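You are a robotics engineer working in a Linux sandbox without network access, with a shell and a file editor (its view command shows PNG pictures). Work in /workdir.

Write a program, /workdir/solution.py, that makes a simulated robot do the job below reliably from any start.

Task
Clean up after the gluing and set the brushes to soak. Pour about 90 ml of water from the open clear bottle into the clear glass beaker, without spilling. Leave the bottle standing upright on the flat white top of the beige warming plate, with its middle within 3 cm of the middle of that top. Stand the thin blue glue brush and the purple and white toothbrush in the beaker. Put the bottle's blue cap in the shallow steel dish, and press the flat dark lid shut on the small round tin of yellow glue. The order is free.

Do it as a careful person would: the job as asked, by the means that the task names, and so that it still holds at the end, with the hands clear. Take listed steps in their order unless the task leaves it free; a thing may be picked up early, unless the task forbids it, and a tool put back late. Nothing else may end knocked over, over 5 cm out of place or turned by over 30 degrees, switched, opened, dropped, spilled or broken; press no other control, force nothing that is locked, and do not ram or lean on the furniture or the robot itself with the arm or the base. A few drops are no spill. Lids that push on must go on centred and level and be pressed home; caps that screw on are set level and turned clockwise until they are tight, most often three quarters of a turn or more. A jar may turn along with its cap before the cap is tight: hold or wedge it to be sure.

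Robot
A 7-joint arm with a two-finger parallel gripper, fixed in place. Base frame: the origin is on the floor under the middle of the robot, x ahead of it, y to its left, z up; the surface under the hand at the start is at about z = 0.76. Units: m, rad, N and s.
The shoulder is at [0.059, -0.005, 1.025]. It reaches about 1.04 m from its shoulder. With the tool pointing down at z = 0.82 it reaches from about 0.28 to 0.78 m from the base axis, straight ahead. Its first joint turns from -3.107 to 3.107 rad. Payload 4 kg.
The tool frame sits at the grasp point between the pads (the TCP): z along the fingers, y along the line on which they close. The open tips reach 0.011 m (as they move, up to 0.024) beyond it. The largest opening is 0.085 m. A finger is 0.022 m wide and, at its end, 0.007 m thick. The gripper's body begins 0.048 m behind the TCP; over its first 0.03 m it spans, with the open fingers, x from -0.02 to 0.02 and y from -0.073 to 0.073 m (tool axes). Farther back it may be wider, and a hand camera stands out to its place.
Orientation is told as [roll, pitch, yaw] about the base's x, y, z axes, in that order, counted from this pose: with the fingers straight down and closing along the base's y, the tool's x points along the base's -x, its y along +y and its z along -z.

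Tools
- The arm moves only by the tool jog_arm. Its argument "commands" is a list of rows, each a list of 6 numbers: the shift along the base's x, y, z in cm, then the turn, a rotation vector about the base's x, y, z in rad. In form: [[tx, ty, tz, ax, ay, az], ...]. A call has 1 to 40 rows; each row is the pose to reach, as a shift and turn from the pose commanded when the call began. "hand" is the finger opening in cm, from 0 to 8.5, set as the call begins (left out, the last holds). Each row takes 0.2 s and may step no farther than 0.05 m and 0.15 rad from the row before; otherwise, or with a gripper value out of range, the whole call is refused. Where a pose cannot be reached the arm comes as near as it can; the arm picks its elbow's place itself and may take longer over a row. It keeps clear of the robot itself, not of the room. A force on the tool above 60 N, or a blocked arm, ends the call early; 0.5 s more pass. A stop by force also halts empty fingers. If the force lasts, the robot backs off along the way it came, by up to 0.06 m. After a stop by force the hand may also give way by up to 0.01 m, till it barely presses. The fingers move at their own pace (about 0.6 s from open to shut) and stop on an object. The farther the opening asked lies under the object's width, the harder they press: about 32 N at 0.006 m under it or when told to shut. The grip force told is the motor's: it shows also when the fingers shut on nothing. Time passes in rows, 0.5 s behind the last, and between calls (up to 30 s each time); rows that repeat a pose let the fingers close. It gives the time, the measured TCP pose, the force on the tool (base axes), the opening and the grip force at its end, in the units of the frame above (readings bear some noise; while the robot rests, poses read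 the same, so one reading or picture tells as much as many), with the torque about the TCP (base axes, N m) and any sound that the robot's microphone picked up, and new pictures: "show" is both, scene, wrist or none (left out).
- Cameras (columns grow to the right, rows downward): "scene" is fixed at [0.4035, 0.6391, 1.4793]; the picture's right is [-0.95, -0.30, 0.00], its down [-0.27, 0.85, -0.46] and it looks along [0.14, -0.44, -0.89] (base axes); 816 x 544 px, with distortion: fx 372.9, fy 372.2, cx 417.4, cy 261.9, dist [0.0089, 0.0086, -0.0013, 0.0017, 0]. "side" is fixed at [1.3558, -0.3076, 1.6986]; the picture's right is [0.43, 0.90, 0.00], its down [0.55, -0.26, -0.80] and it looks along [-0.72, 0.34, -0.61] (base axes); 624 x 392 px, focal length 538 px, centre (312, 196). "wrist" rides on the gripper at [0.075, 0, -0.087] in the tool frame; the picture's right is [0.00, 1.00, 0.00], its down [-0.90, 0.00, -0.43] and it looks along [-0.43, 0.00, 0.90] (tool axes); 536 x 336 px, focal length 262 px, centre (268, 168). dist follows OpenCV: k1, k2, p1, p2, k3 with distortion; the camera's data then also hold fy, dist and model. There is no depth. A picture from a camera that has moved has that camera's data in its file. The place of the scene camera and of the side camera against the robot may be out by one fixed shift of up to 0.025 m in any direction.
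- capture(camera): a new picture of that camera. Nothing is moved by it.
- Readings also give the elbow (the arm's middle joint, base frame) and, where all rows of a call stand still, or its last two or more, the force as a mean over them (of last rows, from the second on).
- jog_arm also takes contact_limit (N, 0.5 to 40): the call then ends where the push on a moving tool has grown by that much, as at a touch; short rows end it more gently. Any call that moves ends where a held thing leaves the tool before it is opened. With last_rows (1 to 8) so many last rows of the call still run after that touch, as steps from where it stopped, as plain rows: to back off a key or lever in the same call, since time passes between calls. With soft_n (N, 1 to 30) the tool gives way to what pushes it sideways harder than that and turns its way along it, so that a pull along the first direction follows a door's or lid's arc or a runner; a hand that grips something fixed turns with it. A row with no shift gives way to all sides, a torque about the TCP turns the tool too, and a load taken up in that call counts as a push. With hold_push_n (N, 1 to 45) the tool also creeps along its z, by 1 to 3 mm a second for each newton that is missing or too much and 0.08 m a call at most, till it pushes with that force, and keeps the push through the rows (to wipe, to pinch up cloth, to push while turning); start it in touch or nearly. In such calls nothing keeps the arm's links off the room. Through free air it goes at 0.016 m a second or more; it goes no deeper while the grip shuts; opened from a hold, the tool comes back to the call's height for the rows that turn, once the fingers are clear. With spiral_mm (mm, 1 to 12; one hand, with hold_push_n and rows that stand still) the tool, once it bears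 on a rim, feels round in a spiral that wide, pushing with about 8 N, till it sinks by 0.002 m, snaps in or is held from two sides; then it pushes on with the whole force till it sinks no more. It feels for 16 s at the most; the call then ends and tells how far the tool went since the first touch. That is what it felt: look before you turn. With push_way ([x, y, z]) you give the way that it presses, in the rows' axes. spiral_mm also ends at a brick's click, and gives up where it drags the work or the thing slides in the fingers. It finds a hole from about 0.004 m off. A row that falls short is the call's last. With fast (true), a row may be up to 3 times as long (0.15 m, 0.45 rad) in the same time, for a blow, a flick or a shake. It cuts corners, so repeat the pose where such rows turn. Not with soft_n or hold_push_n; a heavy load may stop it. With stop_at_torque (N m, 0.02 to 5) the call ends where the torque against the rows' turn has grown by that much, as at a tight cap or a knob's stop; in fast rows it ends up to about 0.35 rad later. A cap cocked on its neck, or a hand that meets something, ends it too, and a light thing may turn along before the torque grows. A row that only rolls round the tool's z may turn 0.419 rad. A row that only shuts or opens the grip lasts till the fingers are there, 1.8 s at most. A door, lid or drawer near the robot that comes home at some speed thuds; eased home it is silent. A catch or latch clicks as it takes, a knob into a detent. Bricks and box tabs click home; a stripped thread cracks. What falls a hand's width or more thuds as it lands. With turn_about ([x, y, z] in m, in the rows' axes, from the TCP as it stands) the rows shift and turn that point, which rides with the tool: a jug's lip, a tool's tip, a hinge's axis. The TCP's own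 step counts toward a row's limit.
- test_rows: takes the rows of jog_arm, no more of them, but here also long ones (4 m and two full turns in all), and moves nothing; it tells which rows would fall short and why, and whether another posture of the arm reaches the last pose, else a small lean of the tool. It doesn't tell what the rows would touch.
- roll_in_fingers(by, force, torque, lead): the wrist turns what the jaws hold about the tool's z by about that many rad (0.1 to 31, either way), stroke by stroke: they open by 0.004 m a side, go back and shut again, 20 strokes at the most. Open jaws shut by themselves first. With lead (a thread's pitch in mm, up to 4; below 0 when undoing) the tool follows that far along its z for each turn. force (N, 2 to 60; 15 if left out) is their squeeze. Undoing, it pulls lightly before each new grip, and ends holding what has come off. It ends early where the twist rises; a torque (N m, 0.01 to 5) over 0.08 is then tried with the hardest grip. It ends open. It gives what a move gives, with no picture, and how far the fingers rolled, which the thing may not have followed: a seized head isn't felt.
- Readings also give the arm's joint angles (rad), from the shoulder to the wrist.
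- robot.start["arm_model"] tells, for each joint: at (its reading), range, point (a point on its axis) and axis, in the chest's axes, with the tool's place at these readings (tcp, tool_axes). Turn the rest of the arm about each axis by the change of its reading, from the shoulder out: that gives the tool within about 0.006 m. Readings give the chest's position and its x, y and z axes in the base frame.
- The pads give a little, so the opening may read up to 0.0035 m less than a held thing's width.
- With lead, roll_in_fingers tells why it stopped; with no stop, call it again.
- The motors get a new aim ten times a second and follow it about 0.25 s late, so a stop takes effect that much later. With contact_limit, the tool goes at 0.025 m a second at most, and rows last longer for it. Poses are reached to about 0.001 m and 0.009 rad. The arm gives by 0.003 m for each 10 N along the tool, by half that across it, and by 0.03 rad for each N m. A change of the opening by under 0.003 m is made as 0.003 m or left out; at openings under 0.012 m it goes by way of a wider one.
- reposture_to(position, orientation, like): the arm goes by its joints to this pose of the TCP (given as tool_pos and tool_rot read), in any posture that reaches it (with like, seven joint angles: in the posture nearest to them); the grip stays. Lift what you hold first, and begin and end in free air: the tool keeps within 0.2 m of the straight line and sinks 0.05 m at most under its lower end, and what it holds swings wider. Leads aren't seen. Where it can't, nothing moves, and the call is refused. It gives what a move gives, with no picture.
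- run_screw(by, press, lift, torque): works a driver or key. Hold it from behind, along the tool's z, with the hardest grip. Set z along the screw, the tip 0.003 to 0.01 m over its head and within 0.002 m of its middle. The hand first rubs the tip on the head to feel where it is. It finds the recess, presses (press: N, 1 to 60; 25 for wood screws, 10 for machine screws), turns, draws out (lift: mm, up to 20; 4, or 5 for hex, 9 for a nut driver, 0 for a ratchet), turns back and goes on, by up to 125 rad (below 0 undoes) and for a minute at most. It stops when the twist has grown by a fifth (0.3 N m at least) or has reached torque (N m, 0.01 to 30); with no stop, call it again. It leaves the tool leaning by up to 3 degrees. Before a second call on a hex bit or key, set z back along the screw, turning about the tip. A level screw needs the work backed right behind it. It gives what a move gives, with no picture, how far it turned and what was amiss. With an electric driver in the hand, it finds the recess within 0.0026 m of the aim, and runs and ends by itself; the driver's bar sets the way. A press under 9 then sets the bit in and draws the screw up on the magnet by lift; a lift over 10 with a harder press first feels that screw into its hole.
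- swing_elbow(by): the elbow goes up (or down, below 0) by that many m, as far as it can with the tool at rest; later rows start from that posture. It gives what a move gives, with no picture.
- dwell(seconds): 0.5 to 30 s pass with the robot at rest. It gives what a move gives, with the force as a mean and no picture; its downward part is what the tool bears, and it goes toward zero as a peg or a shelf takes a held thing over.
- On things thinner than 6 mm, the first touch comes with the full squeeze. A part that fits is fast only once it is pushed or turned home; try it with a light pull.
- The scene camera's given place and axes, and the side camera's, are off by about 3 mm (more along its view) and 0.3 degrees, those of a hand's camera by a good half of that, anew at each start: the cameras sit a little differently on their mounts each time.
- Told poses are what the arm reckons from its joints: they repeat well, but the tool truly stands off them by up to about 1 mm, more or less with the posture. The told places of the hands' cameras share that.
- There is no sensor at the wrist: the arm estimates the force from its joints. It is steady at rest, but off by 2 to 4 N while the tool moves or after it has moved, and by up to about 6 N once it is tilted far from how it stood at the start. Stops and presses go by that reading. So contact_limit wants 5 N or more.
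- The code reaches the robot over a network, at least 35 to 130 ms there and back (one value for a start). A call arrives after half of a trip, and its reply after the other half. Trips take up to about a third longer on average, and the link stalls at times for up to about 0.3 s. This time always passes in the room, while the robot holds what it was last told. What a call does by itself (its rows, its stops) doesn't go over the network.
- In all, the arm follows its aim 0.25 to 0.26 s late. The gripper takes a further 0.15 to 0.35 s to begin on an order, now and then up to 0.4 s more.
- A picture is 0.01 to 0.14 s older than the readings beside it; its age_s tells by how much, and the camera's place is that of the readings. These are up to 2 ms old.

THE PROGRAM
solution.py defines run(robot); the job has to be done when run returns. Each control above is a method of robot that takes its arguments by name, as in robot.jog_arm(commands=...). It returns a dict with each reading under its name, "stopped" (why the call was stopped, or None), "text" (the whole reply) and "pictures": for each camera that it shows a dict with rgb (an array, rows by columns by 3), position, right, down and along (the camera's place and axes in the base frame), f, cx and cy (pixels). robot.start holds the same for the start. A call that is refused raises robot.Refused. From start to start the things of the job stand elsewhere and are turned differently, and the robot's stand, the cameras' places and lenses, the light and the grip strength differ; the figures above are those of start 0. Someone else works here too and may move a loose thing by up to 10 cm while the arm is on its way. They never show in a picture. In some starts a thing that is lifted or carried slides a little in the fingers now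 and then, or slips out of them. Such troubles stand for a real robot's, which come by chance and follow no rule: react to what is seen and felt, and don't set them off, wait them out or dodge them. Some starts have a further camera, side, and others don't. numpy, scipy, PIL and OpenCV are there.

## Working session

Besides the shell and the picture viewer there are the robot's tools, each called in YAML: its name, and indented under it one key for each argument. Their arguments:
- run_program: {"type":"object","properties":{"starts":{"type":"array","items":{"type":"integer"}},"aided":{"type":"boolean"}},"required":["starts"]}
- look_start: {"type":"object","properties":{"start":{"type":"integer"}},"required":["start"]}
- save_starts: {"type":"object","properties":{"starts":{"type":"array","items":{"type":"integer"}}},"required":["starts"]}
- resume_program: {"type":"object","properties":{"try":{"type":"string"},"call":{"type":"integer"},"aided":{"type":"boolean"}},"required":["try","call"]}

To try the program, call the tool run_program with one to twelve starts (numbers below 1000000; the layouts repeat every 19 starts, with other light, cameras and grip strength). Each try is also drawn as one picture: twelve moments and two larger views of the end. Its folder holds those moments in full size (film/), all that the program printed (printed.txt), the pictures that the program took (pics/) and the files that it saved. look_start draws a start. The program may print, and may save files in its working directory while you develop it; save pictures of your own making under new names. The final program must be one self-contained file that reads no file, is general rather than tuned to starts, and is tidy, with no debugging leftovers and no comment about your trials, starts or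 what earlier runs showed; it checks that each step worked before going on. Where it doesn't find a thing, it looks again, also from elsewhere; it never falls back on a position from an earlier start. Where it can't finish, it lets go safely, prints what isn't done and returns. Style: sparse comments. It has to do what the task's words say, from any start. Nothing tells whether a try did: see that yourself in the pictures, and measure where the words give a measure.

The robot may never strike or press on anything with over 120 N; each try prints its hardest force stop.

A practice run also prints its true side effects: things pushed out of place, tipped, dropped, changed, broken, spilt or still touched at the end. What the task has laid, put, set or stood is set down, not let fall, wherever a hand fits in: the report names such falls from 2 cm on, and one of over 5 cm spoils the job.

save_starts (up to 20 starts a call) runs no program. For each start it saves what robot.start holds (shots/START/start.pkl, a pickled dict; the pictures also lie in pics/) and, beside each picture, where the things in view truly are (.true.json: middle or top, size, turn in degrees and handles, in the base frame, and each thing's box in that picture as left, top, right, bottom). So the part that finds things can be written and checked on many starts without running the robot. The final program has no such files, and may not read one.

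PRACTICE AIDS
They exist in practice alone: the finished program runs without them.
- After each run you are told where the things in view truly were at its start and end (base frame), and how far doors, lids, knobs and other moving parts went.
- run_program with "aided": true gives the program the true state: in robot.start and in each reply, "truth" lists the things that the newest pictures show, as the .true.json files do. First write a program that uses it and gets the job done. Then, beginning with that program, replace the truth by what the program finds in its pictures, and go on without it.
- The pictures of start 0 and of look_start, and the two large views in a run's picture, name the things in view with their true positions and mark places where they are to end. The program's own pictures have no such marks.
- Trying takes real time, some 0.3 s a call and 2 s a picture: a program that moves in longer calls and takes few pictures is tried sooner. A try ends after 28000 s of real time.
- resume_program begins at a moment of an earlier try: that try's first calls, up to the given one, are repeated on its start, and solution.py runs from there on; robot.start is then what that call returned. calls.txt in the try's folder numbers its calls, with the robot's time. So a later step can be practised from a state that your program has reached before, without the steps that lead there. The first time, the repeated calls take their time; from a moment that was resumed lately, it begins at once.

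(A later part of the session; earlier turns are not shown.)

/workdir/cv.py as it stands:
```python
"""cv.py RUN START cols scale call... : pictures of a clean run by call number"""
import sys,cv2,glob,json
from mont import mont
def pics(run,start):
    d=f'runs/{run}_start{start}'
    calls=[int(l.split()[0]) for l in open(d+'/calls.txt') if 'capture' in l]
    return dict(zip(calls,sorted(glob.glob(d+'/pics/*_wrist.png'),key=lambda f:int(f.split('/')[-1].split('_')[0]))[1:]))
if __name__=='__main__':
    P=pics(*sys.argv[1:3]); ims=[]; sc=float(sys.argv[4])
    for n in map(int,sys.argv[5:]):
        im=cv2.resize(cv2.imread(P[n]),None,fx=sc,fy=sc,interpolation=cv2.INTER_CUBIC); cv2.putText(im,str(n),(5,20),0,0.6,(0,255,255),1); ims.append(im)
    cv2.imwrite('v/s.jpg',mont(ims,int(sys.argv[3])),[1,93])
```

```bash
cd /workdir && wc -l src/*.py && cat runs/027_start72000/printed.txt && sed -n 215,330p runs/027_start72000/calls.txt | cut -c1-170
```

```text
  136 src/a_head.py
  118 src/b_kin.py
   99 src/base0.py
  116 src/c_view.py
  455 src/d_find.py
  127 src/e_arm.py
  258 src/f_bench.py
  162 src/g_hand.py
  372 src/h_job.py
   47 src/i_run.py
 1890 total
stand the toothbrush in the beaker: the toothbrush doesn't go into the beaker
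stand the toothbrush in the beaker: the toothbrush is nowhere to be seen
stand the toothbrush in the beaker: the toothbrush is nowhere to be seen
stand the toothbrush in the beaker: the toothbrush is nowhere to be seen
stand the toothbrush in the beaker: the toothbrush is nowhere to be seen
Not done: stand the toothbrush in the beaker
215 404.6 s jog_arm
216 406.9 s jog_arm
217 408.1 s jog_arm
218 409.2 s jog_arm
219 411.2 s jog_arm
220 415.4 s reposture_to
221 416.5 s jog_arm
222 416.6 s capture
223 420.9 s jog_arm
224 422.1 s jog_arm
225 427.8 s jog_arm
226 430.0 s jog_arm
227 431.4 s jog_arm
228 432.9 s jog_arm
229 437.1 s jog_arm
230 438.3 s jog_arm
231 446.6 s reposture_to
232 446.7 s capture
233 448.2 s jog_arm
234 448.3 s capture
235 450.9 s jog_arm
236 453.7 s reposture_to
237 455.7 s jog_arm
238 455.7 s capture
239 458.4 s jog_arm
240 459.6 s jog_arm
241 462.6 s jog_arm
242 464.9 s jog_arm
243 466.1 s jog_arm
244 467.2 s jog_arm
245 469.2 s jog_arm
246 476.1 s reposture_to
247 478.8 s jog_arm
248 480.0 s jog_arm
249 482.7 s jog_arm
250 484.8 s jog_arm
251 486.4 s jog_arm
252 488.6 s jog_arm
253 490.9 s jog_arm
254 493.0 s reposture_to
255 494.9 s jog_arm
256 495.0 s capture
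257 497.7 s jog_arm
258 498.9 s jog_arm
259 501.9 s jog_arm
260 504.2 s jog_arm
261 505.4 s jog_arm
262 506.5 s jog_arm
263 508.5 s jog_arm
264 516.2 s reposture_to
265 517.4 s jog_arm
266 517.4 s capture
267 522.3 s jog_arm
268 523.6 s jog_arm
269 525.5 s jog_arm
270 526.9 s jog_arm
271 531.6 s jog_arm
272 532.7 s jog_arm
273 540.1 s reposture_to
274 542.9 s jog_arm
275 544.0 s jog_arm
276 546.3 s jog_arm
277 548.5 s jog_arm
278 550.0 s jog_arm
279 552.2 s jog_arm
280 555.1 s jog_arm
281 556.7 s reposture_to
282 558.9 s jog_arm
283 558.9 s capture
284 561.7 s jog_arm
285 562.9 s jog_arm
286 565.8 s jog_arm
287 568.0 s jog_arm
288 569.1 s jog_arm
289 570.3 s jog_arm
290 572.2 s jog_arm
291 579.9 s reposture_to
292 581.0 s jog_arm
293 581.1 s capture
294 585.8 s jog_arm
295 587.1 s jog_arm
296 592.9 s jog_arm
297 595.1 s jog_arm
298 596.4 s jog_arm
299 598.0 s jog_arm
300 602.5 s jog_arm
301 603.7 s jog_arm
302 612.2 s reposture_to
303 612.3 s capture
304 613.9 s jog_arm
305 613.9 s capture
306 616.1 s reposture_to
307 616.1 s capture
308 617.7 s jog_arm
309 617.8 s capture
310 619.6 s reposture_to
311 619.7 s capture
312 621.4 s reposture_to
313 621.5 s capture
314 623.6 s reposture_to
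315 623.7 s capture
316 625.6 s reposture_to
317 625.7 s capture
318 627.3 s reposture_to
319 627.3 s capture
320 629.0 s reposture_to
321 629.0 s capture
322 631.1 s reposture_to
323 631.2 s capture
324 632.6 s reposture_to
325 632.8 s capture
326 634.5 s reposture_to
327 634.6 s capture
328 636.3 s reposture_to
329 636.4 s capture
330 638.8 s reposture_to
```

```bash
cd /workdir && cat src/h_job.py
```

```text
# ---------------------------------------------------------------- the job

WANTED_ML, LEAST_ML_PER_RAD = 90.0, 260.0
BOTTLE_GRIP, BOTTLE_LEAN, LOOK_TILT = 0.068, 0.96, 0.5
TWISTS = [-0.75, -0.4, 0.0, 0.4, 0.75]
DISH_FLOOR, TIN_RIM, LID_SEAT, SKIRT = 0.008, 0.02, 0.013, 0.0305


class Job(Hand):
    def __init__(self, robot):
        super().__init__(robot)
        self.poured, self.left, self.shut, self.standing = 0.0, None, False, {}

    # ---- water

    def pourings(self, held, head, side, twist):
        """Legs from a look past the bottle at the beaker to the steepest tilt over it, `twist` aside of the hand's heading."""
        xy, balls = self.spots["beaker"].xy, with_load(hand_balls(0.07), "bottle", held)
        over = [compose(bottle_over(xy, head + twist, tilt), inverse(spun(held, twist)))
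                for tilt in np.linspace(LOOK_TILT, TILTS[-1], 8)]
        view = sighting(hand_frame(head, BOTTLE_LEAN - LOOK_TILT), at_height(xy, 0.02), 0.28, 0.62 * side)
        return [Leg(pose, balls) for pose in (self.overhead(view), view, raised(view, 0.04), over[0])
                ] + [Leg(pose, balls, ["beaker"]) for pose in over[1:]]

    def pick_bottle(self, to_pour):
        pours = [np.linspace(-2.1, 2.1, 9), [-1, 1], TWISTS] if to_pour else [[0.0]] * 3
        head, nod, swing, side, twist = grid(HEADS, NODS, *pours)
        held = compose(inverse((BOTTLE_GRIP * UP, hand_frame(0.0, BOTTLE_LEAN))), (np.zeros(3), np.eye(3)))
        empty, full = hand_balls(OPEN), with_load(hand_balls(0.07), "bottle", held)

        def plan():
            xy, _, lift = self.spots["bottle"]
            grasp = np.tile(at_height(xy, lift + BOTTLE_GRIP), (len(head), 1)), hand_frame(head, BOTTLE_LEAN)
            far, near, lifted = backed(grasp, 0.1), backed(grasp, 0.05), raised(backed(grasp, 0.018), 0.04)
            legs = [Leg(near, empty), Leg(grasp, empty), Leg(lifted, hand_balls(0.07)),
                    Leg(self.overhead(nodded(lifted, nod)), full)]
            legs += self.pourings(held, head + swing, side, twist) if to_pour else []
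            legs = [Leg(self.overhead(nodded(far, 0.45)), empty), Leg(far, empty)
                    ] + [leg._replace(skip=[*leg.skip, "bottle"]) for leg in legs]
            return legs, 0.03 * np.abs(swing) + 0.1 * nod + 0.15 * np.abs(twist)

        self.grip(OPEN)
        _, (grasp, lifted, above, *_) = self.approach("bottle", plan, looks=2)
        self.close_on("bottle", grasp)
        self.trail = [above]
        self.go(lifted, step=0.01)
        self.retreat()
        self.refit(self.look())

    def check_seat(self):
        """A bottle that has slid far in the fingers would swing round when tilted: it has to be taken anew."""
        mouth = placed(self.held, LIP[2] * UP)
        if not self.sighted or norm(mouth - (LIP[2] - BOTTLE_GRIP) * UP @ hand_frame(0.0, BOTTLE_LEAN)) > 0.014:
            raise Failed("the bottle has slid in the fingers")

    def tilted(self, head, tilt):
        """The tool pose for the bottle as it is held now, raised where the hand would come near the rim."""
        pose = self.carrying(bottle_over(self.spots["beaker"].xy, head, tilt))
        return raised(pose, np.clip(0.007 - self.room.hand_clearance(pose, hand_balls(self.gap)), 0, 0.03))

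    def tilt(self, head, start, end, pace):
        if end > start:
            self.check_seat()
        self.go(*[self.tilted(head, tilt) for tilt in np.linspace(start, end, int(abs(end - start) / pace) + 2)[1:]])

    def watch(self):
        """A view that shows the bottle in the fingers and the beaker in its place."""
        view = self.look()
        self.refit(view)
        outline = np.r_[circle(0.021, 0.136), circle(0.036, 0.09), circle(0.036, 0.0)]
        if not rim_seen(view.without(placed(self.carried(), outline)), self.spots["beaker"].xy):
            self.stale.add("beaker")
            raise Failed("the beaker has left its place")
        return view

    def flowing(self):
        first = self.look()
        self.robot.dwell(seconds=1)
        return stirring(first, self.watch(), placed(self.carried(), LIP)) > 10

    def pour_some(self, head):
        """Tilts till the water runs, then on by a little less than the bottle's shape says is wanted."""
        now = tilt_for(self.left + 25) if self.left else 1.0
        try:
            self.tilt(head, LOOK_TILT, now, 0.07)
            self.watch()
            while not self.left and now < TILTS[-1]:
                before, now = now, tilt_for(volume_at(now) - 15)
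                self.tilt(head, before, now, 0.025)
                if self.flowing():
                    self.left = volume_at(now) + 7
            had, amount = self.left or VOLUMES[-1], np.interp(WANTED_ML - self.poured, [5, 30, 90], [2, 25, 63])
            end = min(tilt_for(had - amount), tilt_for(had) + amount / LEAST_ML_PER_RAD)
            self.tilt(head, now, end, 0.006)
            self.left = volume_at(end)
            self.poured += had - self.left
            self.robot.dwell(seconds=4)
        finally:
            self.tilt(head, np.arccos(self.carried()[1][2, 2]), LOOK_TILT, 0.07)

    def pour(self):
        if self.standing:
            raise Failed("a brush stands in the way")
        self.need("bottle", "beaker")
        self.pick_bottle(to_pour=True)
        self.check_seat()
        head, side, twist = grid(HEADS, [-1, 1], TWISTS)
        index, (rise, *_) = self.approach("beaker", lambda: (self.pourings(self.held, head, side, twist), 0.15 * np.abs(twist)))
        beside, before, least, self.held = self.pose, self.view, self.poured, spun(self.held, twist[index])
        self.refit(before)
        for _ in range(5):
            self.step_to(rise, self.tilted(head[index] + twist[index], LOOK_TILT), step=0.025)
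            self.pour_some(head[index] + twist[index])
            self.go(rise, beside, step=0.025)
            del self.trail[-2:]
            self.robot.dwell(seconds=1)
            held, expected = self.held, self.poured
            self.poured = gauge(before, self.watch(), self.spots["beaker"].xy, least)
            if self.held is not held:
                self.left += max(expected - self.poured, 0)
            if self.poured > WANTED_ML - 5 or self.left < VOLUMES[-1] + 0.1:
                break
            self.left = self.left if self.poured > 10 else None
        self.retreat()
        if not self.enough_poured():
            raise Failed("too little water has come out")

    def enough_poured(self):
        return self.poured > WANTED_ML - 12

    def park_bottle(self):
        if self.plate is None:
            raise Failed("the warming plate is nowhere to be seen")
        if not self.load:
            self.pick_bottle(to_pour=False)
        self.set_down(Spot(self.plate, lift=PLATE_HEIGHT))

    def bottle_parked(self):
        if self.load or self.plate is None or self.lying("bottle"):
            return False
        views = self.inspect(at_height(self.plate, 0.12))
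        score, _, xy = find_plate(views, Patch.around(self.plate, 0.2, 0.003))
        self.plate = xy if score > PLATE_LEAST else self.plate
        seen = self.detect("bottle", views, Patch.around(self.plate, 0.14, 0.0015), 0.1, PLATE_HEIGHT)
        return seen and norm(self.spots["bottle"].xy - self.plate) < 0.022

    # ---- cap and lid

    def nudge(self, xy, axis):
        """Tips the cap flat from its side."""
        way, side, lean = grid([axis, axis + np.pi], [-np.pi / 2, np.pi / 2], [0.0, 0.2, 0.4, 0.6])
        place, frame = pinch(xy, way + side, lean, 0.0, 0.034)
        first, last = ((place + ahead * heading(way), frame) for ahead in (-0.033, 0.01))
        crowded = self.room.clearance(at_height(xy, 0.02) + 0.037 * heading(way)[:, None], 0.025, ["cap"]) < 0
        legs = [Leg(pose, hand_balls(0.0), ["cap"]) for pose in (self.overhead(first), raised(first, 0.05), first, last)]
        _, (_, hover, *push) = self.set_out(legs, lean + crowded)
        self.spots["cap"] = Spot(xy)
        self.stale.add("cap")
        self.grip(0.0)
        self.step_to(hover)
        self.attempt(*push, step=0.005, contact_limit=9)
        self.go(raised(self.pose, 0.05))
        self.retreat()
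        self.grip(OPEN)

    def retrieve_cap(self):
        """Looks for the lost cap, which may have rolled off and lie on its side."""
        kind = ROUND["cap"]
        try:
            self.search("cap")
            xy = self.spots["cap"].xy
        except Failed:
            xy = find_rolled(self.scan(self.scan_poses()), Patch(*BENCH, 0.003), kind)[2]
        views, near = self.inspect(at_height(xy, 0.03)), Patch.around(xy, 0.07, 0.0015)
        score, axis, xy = find_rolled(views, near, kind)
        if score > max(0.6, round_score(views, near, kind).max()):
            self.nudge(xy, axis)

    def stow_cap(self):
        if not self.known("cap"):
            self.retrieve_cap()
        self.need("cap", "dish")
        down = self.fetch("cap", 0.009, "dish", DISH_FLOOR, 0.24)
        self.step_to(raised(down, 0.05))
        self.touch_down(down)
        self.release(Spot(self.spots["dish"].xy, lift=DISH_FLOOR))
        self.retreat()

    def cap_stowed(self):
        if self.lying("cap"):
            return False
        views = self.revisit("dish", 0.02)
        return self.detect("cap", views, Patch.around(self.spots["dish"].xy, 0.055, 0.0015), lift=DISH_FLOOR)

    def hookings(self, xy, head):
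        """Legs that hook one side of the tilted lid over the rim, draw the tin snug into it and lay the lid level."""
        way, scale = grid(np.arange(4) * np.pi / 2, [1.0, 0.65, 0.35])
        legs = []
        for ahead, height, tilt in (0.006, 0.03, 0.17), (0.006, -0.0035, 0.17), (-0.003, -0.0035, 0.17), (-0.0045, -0.004, 0):
            frame = about_z(head + way) @ about_y(scale * tilt)
            edge = at_height(xy, TIN_RIM + height) + (SKIRT + scale * ahead)[:, None] * heading(head + way)
            pose = self.carrying((edge - SKIRT * frame[..., 0], frame @ about_z(-way)))
            legs.append(Leg(pose, hand_balls(self.gap), ["tin"]) if legs else Leg(pose, self.balls()))
        return legs, 0.3 * (way == 0) + 1.5 * (1 - scale) ** 2

    def seat_lid(self):
        """Lays the lid over the tin's rim, from another side where it doesn't sink."""
        head = bearing(compose(self.fetch("lid", 0.0015, "tin", TIN_RIM, 0.17), self.held)[1][:, 0])
        beside, tried = self.pose, []
        for _ in range(4):
            self.refit(self.view)
            legs, cost = self.hookings(fit_ring(self.view, self.spots["tin"].xy, *ROUND["tin"].rings[0][:2]), head)
            index, (_, *poses) = self.set_out(legs, cost + np.bincount(tried, minlength=len(cost)), steady=True)
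            self.trail += [beside, raised(poses[-1], 0.05)]
            self.attempt(*poses, raised(poses[-1], -0.007), step=0.002, angle=0.03)
            self.check_hold()
            if "snap" in self.heard or self.carried()[0][2] < TABLE + TIN_RIM - 0.0032:
                return
            tried.append(index)
            self.go(self.trail.pop(), self.trail.pop(), step=0.015)
            if not self.confirm("tin"):
                break
        raise Failed("the lid doesn't go over the tin's rim")

    def press_lid(self):
        """Presses on the middle of the lid with shut fingers."""
        head, lean = grid(HEADS, [0.0, 0.2, 0.4, 0.6])

        def plan():
            top = pinch(self.spots["lid"].xy, head, lean, 0.0, LID_SEAT + ROUND["lid"].height)
            return [Leg(pose, hand_balls(0.05), ["lid", "tin"]) for pose in (self.overhead(top), raised(top, 0.06), top)], lean

        self.grip(OPEN)
        _, (top,) = self.approach("lid", plan)
        self.grip(0.0)
        self.step_to(raised(top, 0.014), step=0.02)
        for depth in 0.012, 0.018, 0.024, 0.03:
            self.attempt(raised(top, -depth), step=0.002)
            self.shut = "snap" in self.heard or self.last["force"][2] > 27 and self.measured()[0][2] < top[0][2]
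            if self.shut or self.last["force"][2] > 30:
                break
        self.retreat()

    def shut_tin(self):
        self.need("lid", "tin")
        self.heard = ""
        self.seat_lid()
        self.attempt(raised(self.pose, -0.009), step=0.002)
        self.shut, xy = "snap" in self.heard, self.carried()[0][:2]
        self.note("tin", Spot(xy))
        self.go(raised(self.measured(), 0.0005))
        self.release(Spot(xy, lift=LID_SEAT))
        self.retreat()
        if not self.shut:
            self.press_lid()

    def tin_shut(self):
        if self.lying("lid") or "tin" not in self.spots:
            return False
        xy = self.spots["tin"].xy
        views = self.inspect(at_height(xy, 0.02))
        return self.detect("lid", views, Patch.around(xy, 0.045, 0.001), lift=LID_SEAT) and self.shut

    # ---- brushes

    def stick_grasps(self, name, spot, along, lean, flip):
        kind = STICK[name]
        place, frame = pinch(spot.xy, np.full(len(lean), spot.angle), lean, kind.width, 0.0012)
        grasp = place + along[:, None] * heading(spot.angle), frame @ about_z(flip)
        view = sighting(grasp[1], at_height(spot.xy, 0.0) + 0.065 * heading(spot.angle), 0.23, up=0.1)
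        return [Leg(self.overhead(view), hand_balls(OPEN)), Leg(view, hand_balls(OPEN), [name]),
                Leg(raised(grasp, 0.05), hand_balls(0.032), [name]), Leg(grasp, hand_balls(0.03), [name])]

    def end_grasps(self, name, spot):
        """Ways of taking a stick by the end of its handle so that it can be stood in the beaker."""
        kind = STICK[name]
        along, lean, flip = grid(np.array([0.5, 1.0, 1.6]), np.arange(0.0, 0.8, 0.15), [0.0, np.pi])
        cost = 0.25 * np.abs(lean - 0.5) + 0.03 * flip + 0.08 * np.abs(along - 1)
        legs = self.stick_grasps(name, spot, np.minimum(along * 0.16 * kind.length, kind.length - 0.11), lean, flip)
        return legs, cost, lambda i: self.possible(*self.dips(name, compose(inverse(take(legs[-1].pose, i)), place_at(name, spot))))

    def any_grasps(self, name, spot):
        along, lean, flip = grid(np.arange(0.015, STICK[name].handle + 0.02, 0.012), np.arange(-0.9, 0.95, 0.15), [0.0, np.pi])
        return self.stick_grasps(name, spot, along, lean, flip), 0.1 * np.abs(lean) + 2 * np.abs(along - 0.06)

    def pick_stick(self, name, grasps):
        self.grip(OPEN)
        _, (hover, grasp) = self.approach(name, lambda: grasps(name, self.spots[name]))
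        self.grip(0.03)
        self.step_to(hover)
        self.close_on(name, grasp)
        self.retreat()
        self.check_hold()

    def lay_handy(self, name):
        """Lays the held stick on a free place among the other things, from which it can be taken by its end."""
        length = STICK[name].length
        corners = cv2.convexHull(np.float32(np.concatenate(self.ground)))
        x, y, angle = grid(*[np.arange(a, b, 0.025) for a, b in zip(corners.min(0)[0], corners.max(0)[0])], HEADS[::2])
        middle = np.c_[x, y, np.full(len(x), TABLE + 0.006)]
        points = middle[:, None] + np.linspace(-0.5, 0.5, 12)[:, None] * length * heading(angle)[:, None]
        inside = np.array([min(cv2.pointPolygonTest(corners, tuple(p[i, :2]), True) for i in (0, -1)) for p in points])
        free = (inside > 0) & (self.room.clearance(points, 0.007) > 0.01)
        ends, angle = points[free, 0], angle[free]
        cost = 0.2 * np.abs(wrap(angle - bearing(ends))) + 0.5 * np.abs(norm(ends[:, :2]) - 0.5)
        found = []
        for index, _, _, score in self.ways(self.settings((ends, about_z(angle))), cost) if free.any() else ():
            spot = Spot(ends[index, :2], angle[index])
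            ease = self.ease(*self.end_grasps(name, spot))
            found += [(score + ease, spot)] if ease > IMPOSSIBLE else []
            if len(found) == 12:
                break
        for _, spot in sorted(found, key=lambda f: -f[0]):
            with suppress(NoWay):
                return self.set_down(spot)
        raise NoWay(f"there is no better place for the {name}")

    def dips(self, name, held):
        """Ways of standing a stick in the beaker, bristles down."""
        kind, xy = STICK[name], self.spots["beaker"].xy
        head, slant, aside = grid(HEADS, [0.05, 0.2, 0.35], [-0.015, 0.015] if self.standing else [0.0])
        balls, empty = with_load(hand_balls(kind.width), name, held), hand_balls(0.03)
        frame = about_z(head) @ about_y(np.pi / 2 - slant)
        tip = at_height(xy, 0.006) + 0.04 * slant[:, None] * heading(head) + aside[:, None] * heading(head + np.pi / 2)
        down = compose((tip - kind.length * frame[..., 0], frame), inverse(held))
        cost = -0.3 * slant
        for other in self.standing.values():
            shaft = tip[:, None] - np.linspace(0, kind.length, 12)[:, None] * frame[:, None, :, 0]
            offset = shaft[:, :, None] - (other + np.r_[xy, 0])
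            cost = cost + 30 * np.maximum(0.016 - np.hypot(norm(offset[..., :2]), np.maximum(offset[..., 2], 0)).min((1, 2)), 0)
        view = sighting(hand_frame(bearing(down[1][..., 1]) + np.pi / 2, CAMERA_TILT), at_height(xy, 0.095), 0.26, 0.32, 0.1)
        hover, away = raised(down, 0.115 + 0.035 * len(self.standing)), backed(down, 0.04)
        return [Leg(self.overhead(view), balls, [name]), Leg(view, balls, [name]), Leg(hover, balls, [name]),
                Leg(down, empty), Leg(away, empty), Leg(raised(away, 0.115), empty)], cost

    def soak(self, name):
        self.need(name, "beaker")
        if not self.possible(*self.end_grasps(name, self.spots[name])):
            self.pick_stick(name, self.any_grasps)
            self.lay_handy(name)
        self.pick_stick(name, self.end_grasps)
        _, (hover, down, _, above) = self.approach("beaker", lambda: self.dips(name, self.held))
        self.step_to(hover)
        self.check_hold()
        self.step_to(raised(down, 0.1), step=0.02)
        self.attempt(down, step=0.004, contact_limit=6)
        self.check_hold()
        if self.measured()[0][2] > down[0][2] + 0.025:
            raise Failed(f"the {name} doesn't go into the beaker")
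        self.release(None)
        self.stale.add(name)
        self.trail[-1:] = [above]
        self.go(backed(self.pose, 0.04), step=0.015)
        self.retreat()

    def stands(self, name, views):
        xy = self.spots["beaker"].xy
        score, points = find_standing(views, xy, STICK[name])
        self.standing.pop(name, None)
        if score > 0.6:
            self.standing[name] = points - np.r_[xy, 0]
            self.room.cylinders[name] = [(p[:2], 0.008, p[2] - TABLE + 0.004) for p in points[12::2]]
        return name in self.standing

    def soaking(self, name):
        if self.lying(name):
            return False
        self.need("beaker")
        views = self.inspect(at_height(self.spots["beaker"].xy, 0.08))
        return self.stands(name, views) or self.stands(name, self.revisit("beaker", 0.08))
```

```bash
cd /workdir && python3 cv.py 027 72000 3 0.85 232 234 266 293 303 305 307 309 311 && grep -n "def find_standing" -A48 src/d_find.py
```

```text
137:def find_standing(views, xy, kind):
138-    """Score and points along a stick that stands in the beaker at `xy` and leans on its rim."""
139-    way, aside, back = grid(np.arange(72) * np.pi / 36, np.linspace(-0.024, 0.024, 7), [-0.01, 0.0, 0.01, 0.02, 0.028])
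140-    inside = np.hypot(aside, back) < 0.03
141-    tip = (at_height(xy, 0.005) + aside[:, None] * heading(way + np.pi / 2) - back[:, None] * heading(way))[inside]
142-    axis = unit(at_height(xy, 0.097) + 0.029 * heading(way[inside]) - tip)
143-    points = tip[:, None] + np.linspace(0, kind.length, 24)[:, None] * axis[:, None]
144-    handle = points[:, int(24 * (1 - kind.handle / kind.length)) + 1:]
145-    total = 0
146-    for view in views:
147-        share = cv2.morphologyEx(kind.colour(*np.moveaxis(view.rgb, -1, 0)), cv2.MORPH_CLOSE, np.ones((7, 7)))
148-        total = total + view.at(cv2.GaussianBlur(share, (0, 0), 2.0), handle).mean(1)
149-    return total.max() / len(views), points[np.argmax(total)]
150-
151-
152-def find_plate(views, patch):
153-    """Score, bearing and middle of the pale rectangle that has a darker and warmer frame all round."""
154-    top, light, cold = (colour_map(views, patch, colour, PLATE_HEIGHT) for colour in
155-                        (pale, lambda r, g, b: np.log(b + 30), lambda r, g, b: np.log((b + 30) / (g + 30))))
156-    found = []
157-    for angle in np.arange(48) * np.pi / 48:
158-        sides = list(side_kernels(patch.cell, angle, PLATE_HALF, 0.006))
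159-        darker = ramp(np.min([spread(light, side) for side in sides], 0), 0, 0.4)
160-        warmer = np.mean([ramp(spread(cold, side), 0, 0.04) for side in sides], 0)
161-        xy, score = patch.peak(darker * warmer * spread(top, bar_kernel(patch.cell, angle, PLATE_HALF, PLATE_HALF + 0.01)[0]) ** 3)
162-        found.append((score, angle, xy))
163-    return max(found, key=lambda f: f[0])
164-
165-
166-def height_map(views, patch, tallest=0.2):
167-    """Height at which the views agree on the texture of each cell, unless its rays are better explained elsewhere."""
168-    textures = []
169-    for view in views:
170-        grey = np.log(view.rgb.mean(-1) + 20)
171-        detail = cv2.GaussianBlur(grey, (0, 0), 1.0) - cv2.GaussianBlur(grey, (0, 0), 3.0)
172-        free = cv2.erode(view.free, np.ones((7, 7)))
173-        detail = detail / np.sqrt(cv2.GaussianBlur(detail ** 2, (0, 0), 3.0) + 0.035 ** 2) * free
174-        textures.append(np.dstack([detail, detail ** 2, free]))
175-    best, heights = np.zeros(patch.shape, np.float32), np.zeros(patch.shape, np.float32)
176-    for height in np.arange(0, tallest, 0.004):
177-        total, power, count = cv2.split(sum(v.flat(t, patch, height) for v, t in zip(views, textures)))
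178-        pairs, square = (cv2.GaussianBlur(a, (0, 0), 2.0) for a in (total ** 2 - power, count * (count - 1)))
179-        agreement = pairs / (square + 5)
180-        heights[agreement > best] = height
181-        best = np.maximum(best, agreement)
182-    sure = best > 0.2
183-    points, score, votes = np.c_[patch.places()[sure], TABLE + heights[sure]], best[sure], np.zeros(sure.sum())
184-    for view in views:
185-        column, row = np.round(view.pixels(points)).astype(int).T
```

View /workdir/v/s.jpg

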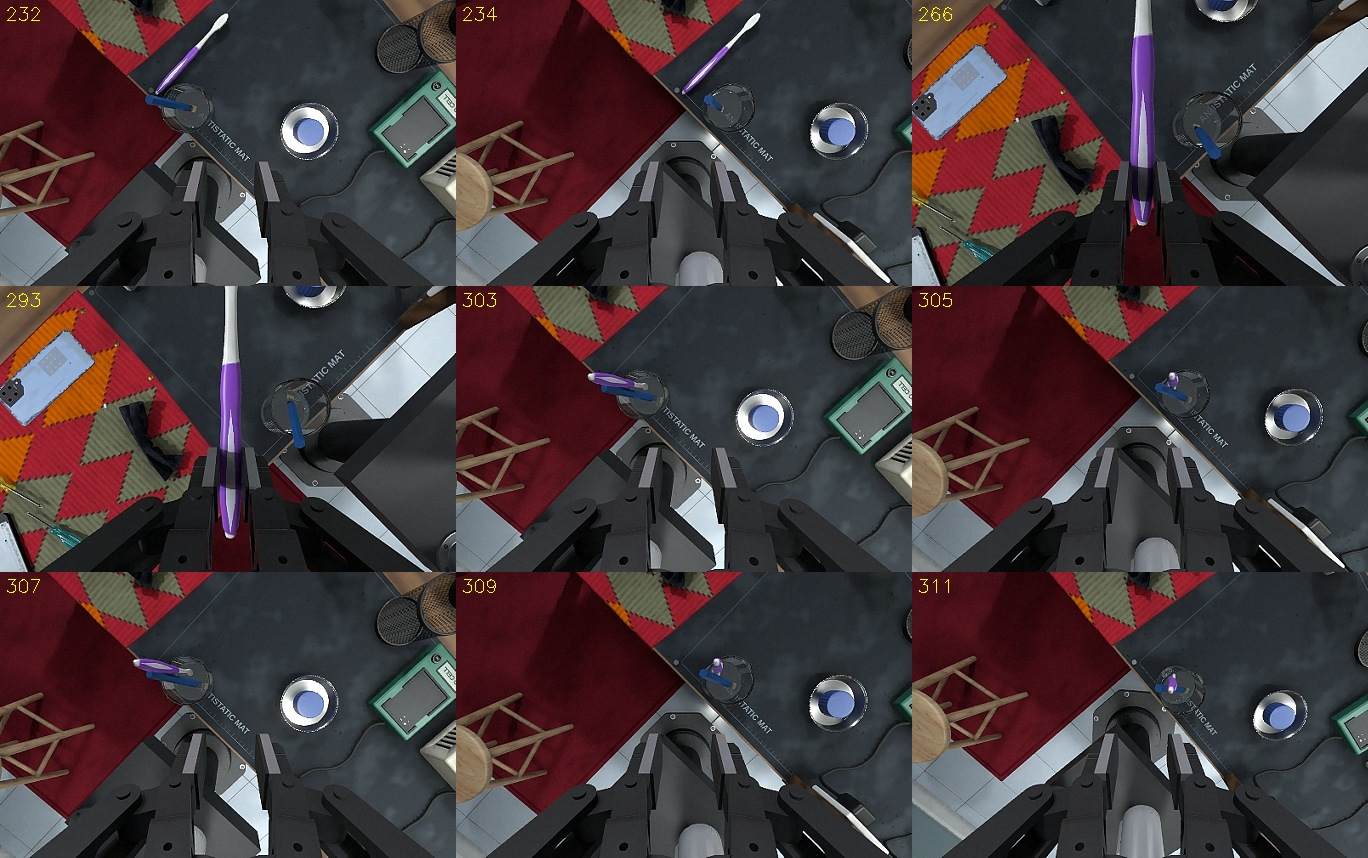

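```bash
cd /workdir && cat src/f_bench.py && cat cl.py && grep -n "STICK = " -A8 src/*.py && grep -n "def purple" -B2 -A12 src/*.py
```

```text
# ---------------------------------------------------------------- knowing the bench

Spot = namedtuple("Spot", "xy angle lift", defaults=[0.0, 0.0])
BENCH = (0.12, -0.75), (1.02, 0.8)
HEADS = np.arange(24) * np.pi / 12
OPEN = 0.085
RISES = [0.0, 0.05, 0.11]


def cell_for(name):
    return 0.003 if name in STICK else 0.0015


def body_balls(name):
    """Balls that cover a thing, in its own frame."""
    if name in STICK:
        return np.array([(x, 0, 0, 0.007) for x in np.arange(0.005, STICK[name].length, 0.012)])
    radius, height = ROUND[name][:2]
    if name != "bottle":
        return np.c_[circle(radius - height / 2, height / 2, 10), np.full(10, height / 2)]
    walls = np.concatenate([circle(radius - 0.012, h, 8) for h in (0.012, 0.045, 0.08)])
    return np.r_[np.c_[walls, np.full(24, 0.012)], [[0, 0, 0.12, 0.02]]]


def with_load(balls, name, held):
    body = body_balls(name)
    return np.r_[balls, np.c_[placed(held, body[:, :3]), body[:, 3]]]


def place_at(name, spot):
    return at_height(spot.xy, spot.lift + (0.006 if name in STICK else 0.0)), about_z(spot.angle)


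class Bench(Arm):
    """Keeps track of where the things are."""

    def __init__(self, robot):
        super().__init__(robot)
        self.spots, self.stale, self.trail, self.ground = {}, set(), [], []
        self.load = self.held = self.plate = self.view = None
        self.mount, self.sighted = np.zeros(3), False

    def look(self):
        return View(self.robot.capture(camera="wrist")["pictures"]["wrist"], self.measured(), self.gap, self.mount)

    def look_past_load(self):
        self.view = self.look()
        return self.view.without(placed(self.pose, self.load_corners())) if self.load else self.view

    def load_corners(self):
        balls = with_load(np.zeros((0, 4)), self.load, self.held)
        return (balls[:, None, :3] + 1.1 * balls[:, None, 3:] * np.r_[np.eye(3), -np.eye(3)]).reshape(-1, 3)

    def place_of(self, name):
        return place_at(name, self.spots[name])

    def note(self, name, spot):
        self.spots[name] = spot
        self.stale.discard(name)
        if name in STICK:
            steps = np.linspace(0.005, STICK[name].length - 0.005, 14)
            parts = [(spot.xy + s * heading(spot.angle)[:2], 0.008, 0.016) for s in steps]
        elif name == "bottle":
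            parts = [(spot.xy, 0.036, 0.1), (spot.xy, 0.021, 0.137)]
        elif name == "dispenser":
            corners = spot.xy + 0.028 * heading(spot.angle + np.arange(1, 8, 2) * np.pi / 4)[:, :2]
            parts = [(spot.xy, 0.03, 0.076), (spot.xy, 0.025, 0.093)] + [(xy, 0.011, 0.076) for xy in corners]
        else:
            parts = [(spot.xy, *ROUND[name][:2])]
        self.room.cylinders[name] = [(xy, radius, top + spot.lift) for xy, radius, top in parts]
        if name != "bottle":
            self.ground += [xy + circle(radius, 0.0, 8)[:, :2] for xy, radius, _ in parts]

    def known(self, name):
        return name in self.spots and name not in self.stale

    def lying(self, name):
        """True if the thing is known to be on the bench itself."""
        return self.known(name) and not self.spots[name].lift

    def best_round(self, name, views, patch, lift):
        """Place and score of a round thing: clear of the others but not far off, and rather where it was before."""
        kind, places = ROUND[name], patch.places()
        others = [other for other in ROUND if other not in (name, self.load) and not lift
                  and (self.lying(other) or other == "bottle" and self.known(other))]
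        score = plain = round_score(views, patch, kind, lift)
        if others and len(views) < 3:
            for other in others:
                radius, height = ROUND[other][:2]
                outline = placed(self.place_of(other), np.r_[circle(radius, 0.0), circle(radius, height)])
                views = [view.without(outline) for view in views]
            score = round_score(views, patch, kind, lift)
        if others:
            apart = np.min([norm(places - self.spots[other].xy) - ROUND[other].radius for other in others], 0)
            score = score * (apart > 0.6 * kind.radius) * np.interp(apart, [0.3, 0.5], [1.0, 0.7])
        near = patch.peak(plain * (norm(places - self.spots[name].xy) < 0.012)) if name in self.spots else (None, -1)
        return near if near[1] > 0.65 * score.max() else patch.peak(score)

    def detect(self, name, views, patch, margin=0.0, lift=0.0):
        """Notes the thing if the views show it in the patch."""
        if name in STICK:
            score, xy, angle = find_stick(views, patch, STICK[name], self.spots.get(name, Spot(None)).angle)
            least = 0.28
        else:
            (xy, score), angle, least = self.best_round(name, views, patch, lift), 0.0, ROUND[name].least
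        if score > least + margin:
            self.note(name, Spot(xy, angle, lift))
        else:
            self.stale.add(name)
        return score > least + margin

    def confirm(self, name):
        """Takes one look at the place where the thing should be, and around it."""
        xy, angle, lift = self.spots[name]
        views = [self.look_past_load()]
        if name in STICK:
            return self.detect(name, views, Patch.around(xy + STICK[name].handle / 2 * heading(angle)[:2], 0.17, 0.002), 0.05)
        return self.detect(name, views, Patch.around(xy, ROUND[name].radius + 0.13, 0.001), 0.05, lift)

    def scan_poses(self, turned=0.0):
        arcs = [(0.41, 0.15, np.linspace(1.27, -1.13, 7)), (0.53, CAMERA_TILT, np.linspace(-0.87, 1.5, 8)),
                (0.7, CAMERA_TILT, np.linspace(0.8, -0.5, 5))]
        for distance, lean, heads in arcs:
            for head in heads + turned:
                frame = hand_frame(head, lean)
                yield at_height(self.kin.shoulder, 0.43) + distance * heading(head) - frame @ CAMERA_AT, frame

    def scan(self, poses):
        if self.load == "bottle":
            raise Failed("the bottle has to be set down for a look round")
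        views = []
        for pose in poses:
            if self.reposture(pose, self.kin.posture(pose, np.zeros(1))[0]):
                views.append(self.look_past_load())
        if not views:
            raise Failed("the arm can't get a view of the bench")
        return views

    def seek(self, name, views):
        """Notes the thing wherever it is on the bench. A stick is first sought near the other things: pens look alike."""
        areas, known = [BENCH], [spot.xy for spot in self.spots.values()]
        if name in STICK and known:
            areas.insert(0, np.clip([np.min(known, 0) - 0.3, np.max(known, 0) + 0.3], *BENCH))
        return any(self.detect(name, views, Patch(*area, cell_for(name))) for area in areas)

    def survey(self):
        views, names = [], [*ROUND, *STICK]
        for turned in (0.0, 0.17):
            views += self.scan(self.scan_poses(turned))
            self.mount = mount_error(views)
            views = [View(*view.shot, self.mount) for view in views]
            for name in names:
                if name not in self.spots:
                    self.seek(name, views)
            score, angle, xy = find_plate(views, Patch(*BENCH, 0.003))
            self.plate = xy if score > PLATE_LEAST else None
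            if self.plate is not None and set(names) <= {"pot", "dispenser", *self.spots}:
                break
        if "dispenser" in self.spots:
            self.note("dispenser", self.spots["dispenser"]._replace(angle=angle))
        loose = [part[:2] for parts in self.room.cylinders.values() for part in parts]
        patch = Patch(*BENCH, 0.0025)
        self.room.furnish(patch, fixtures(views, patch, loose, xy[0] - 0.15))

    def search(self, name):
        """Looks for a thing that isn't where it was: near by first, then all over the bench."""
        if name in self.spots:
            xy = self.spots[name].xy
            poses = list(self.scan_poses())
            nearest = sorted(np.argsort([norm(p[:2] - xy) for p, _ in poses])[:6])
            if self.detect(name, self.scan([poses[i] for i in nearest]), Patch.around(xy, 0.27, cell_for(name))):
                return
        if not self.seek(name, self.scan(self.scan_poses(0.08))):
            raise Failed(f"the {name} is nowhere to be seen")

    def need(self, *names):
        for name in names:
            if not self.known(name):
                self.search(name)

    def inspect(self, point):
        """Two views from above, a little to either side."""
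        head, lean = grid(HEADS, [0.15, 0.3, CAMERA_TILT, 0.6])
        poses = [self.overhead(sighting(hand_frame(head, lean), point, 0.32, side, 0.15)) for side in (-0.2, 0.2)]
        away = norm(poses[0][0] + apply(poses[0][1], CAMERA_AT) - point - 0.3 * UP)
        cost = 2 * away + 0.05 * np.abs(wrap(head - bearing(point)))
        _, (_, second) = self.set_out([Leg(pose, hand_balls(OPEN)) for pose in poses], cost)
        views = [self.look()]
        self.go(second)
        return views + [self.look()]

    def revisit(self, name, height):
        """Two views of a vessel, wherever it stands by now."""
        for _ in range(3):
            self.need(name)
            xy = self.spots[name].xy
            views = self.inspect(at_height(xy, height))
            if not self.detect(name, views, Patch.around(xy, 0.07, 0.0015)) or norm(self.spots[name].xy - xy) > 0.012:
                self.search(name)
            if norm(self.spots[name].xy - xy) < 0.012:
                return views
        raise Failed(f"the {name} doesn't stay where it was seen")

    def step_to(self, *poses, **options):
        self.trail += [self.pose, *poses[:-1]]
        self.go(*poses, **options)

    def retreat(self):
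        while self.trail:
            self.go(self.trail[-1], step=0.025 if self.load == "bottle" else 0.035)
            self.trail.pop()

    def carry_low(self, legs, cost):
        """Sets out from here on a low way, round the tall things, in place of the first leg. Goes up if there is none."""
        scores = np.full(len(cost), IMPOSSIBLE)
        for index, _, _, score in self.ways(legs, cost):
            scores[index] = score
        swing = norm(turn_of(legs[1].pose[1] @ self.pose[1].T))
        index, aside, rise = grid(np.flatnonzero((scores > scores.max() - 0.3) & (swing < 3.0)), np.arange(-3, 4) * 0.06, RISES)
        wide, legs = legs[0].balls + [0, 0, 0, 0.01], [leg._replace(pose=take(leg.pose, index)) for leg in legs[1:]]
        across = (legs[0].pose[0] - self.pose[0]) * [1, 1, 0]
        first = self.pose[0] + aside[:, None] * heading(bearing(across) + np.pi / 2) + rise[:, None] * UP
        beneath = np.linspace(first, first + across, 12, axis=1) * [1, 1, 0] + (TABLE + 0.05) * UP
        cost = 4 * rise + np.abs(aside) + 0.5 * (self.room.clearance(beneath, 0.02) < 0) - scores[index]
        detour = [Leg((first, self.pose[1]), wide), Leg((first + across, legs[0].pose[1]), wide)]
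        for choice, poses, _, _ in self.ways(detour + legs, cost, from_here=True):
            for pose in poses[:2]:
                self.step_to(pose, step=0.025)
            return index[choice], poses[1:]
        return self.retreat()

    def approach(self, name, plan, looks=1):
        """Moves the first legs of a plan, with a look at the thing after each. Returns the choice and the other legs."""
        blind = []
        for _ in range(4):
            self.need(name)
            planned, shift = self.place_of(name), (np.zeros(3), np.eye(3))
            legs, cost, *leads_on = plan()
            cost = cost + sum(norm(turn_of(legs[1].pose[1] @ frame.T)) < 0.4 for frame in blind)
            low = self.carry_low(legs, cost) if self.trail else None
            index, poses = low or self.set_out(legs, cost, *leads_on, steady=self.load == "bottle")
            for pose in poses[1:looks + 1]:
                self.step_to(compose(shift, pose))
                if not self.confirm(name):
                    blind.append(pose[1])
                    break
                seen = self.place_of(name)
                shift = compose(seen, inverse(planned))
                clear = min(self.room.hand_clearance(compose(shift, p), *leg[1:]) for p, leg in zip(poses[1:], legs[1:]))
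                if norm(seen[0] - planned[0]) > 0.012 or norm(turn_of(shift[1])) > 0.12 or clear < -0.002:
                    break
            else:
                return index, [compose(shift, pose) for pose in poses[looks + 1:]]
            self.retreat()
        self.stale.add(name)
        raise Failed(f"the {name} doesn't stay where it was seen")
"""views of a clean run, with the tool pose rebuilt from the camera's data"""
from lib import *
import json
from cv import pics
def clean(run,start,gap=lambda n:0.068):
    out={}
    for n,f in pics(run,start).items():
        j=json.load(open(f[:-3]+'json')); j['rgb']=cv2.imread(f)[:,:,::-1].copy()
        A=np.array([j['right'],j['down'],j['along']]); u,_,vt=np.linalg.svd(A.T@CAMERA_AXES); R=u@vt
        out[n]=(j,(np.array(j['position'])-R@CAMERA_AT,R))
    first=[n for n in out][:20]
    m=mount_error([View(*out[n],.085) for n in first])
    return {n:View(*out[n],.085 if n in first else gap(n),m) for n in out}
src/d_find.py:44:STICK = {"glue brush": Stick(0.138, 0.1, 0.011, blue), "toothbrush": Stick(0.181, 0.104, 0.013, purple)}
src/d_find.py-45-MOUTH = (0.0155, 0.0184)
src/d_find.py-46-PLATE_HALF, PLATE_HEIGHT, PLATE_LEAST = np.array([0.1, 0.055]), 0.074, 0.3
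src/d_find.py-47-
src/d_find.py-48-
src/d_find.py-49-def colour_map(views, patch, colour, height):
src/d_find.py-50-    """How much of the colour the views agree on at each cell of a level plane."""
src/d_find.py-51-    total, count = np.zeros(patch.shape, np.float32), np.zeros(patch.shape, np.float32)
src/d_find.py-52-    for view in views:
src/d_find.py-11-
src/d_find.py-12-
src/d_find.py:13:def purple(r, g, b):
src/d_find.py-14-    return ramp((np.minimum(r, b) - g) / (b + 30), 0.05, 0.18) * ramp(b - r, -10, 10)
src/d_find.py-15-
src/d_find.py-16-
src/d_find.py-17-def yellow(r, g, b):
src/d_find.py-18-    return ramp((g - b) / (g + 30), 0.12, 0.26)
src/d_find.py-19-
src/d_find.py-20-
src/d_find.py-21-def dull(r, g, b):
src/d_find.py-22-    return ramp((np.maximum(r, b) - np.minimum(r, b)) / (g + 30), 0.26, 0.16) * ramp(g, 200, 140)
src/d_find.py-23-
src/d_find.py-24-
src/d_find.py-25-def pale(r, g, b):
```

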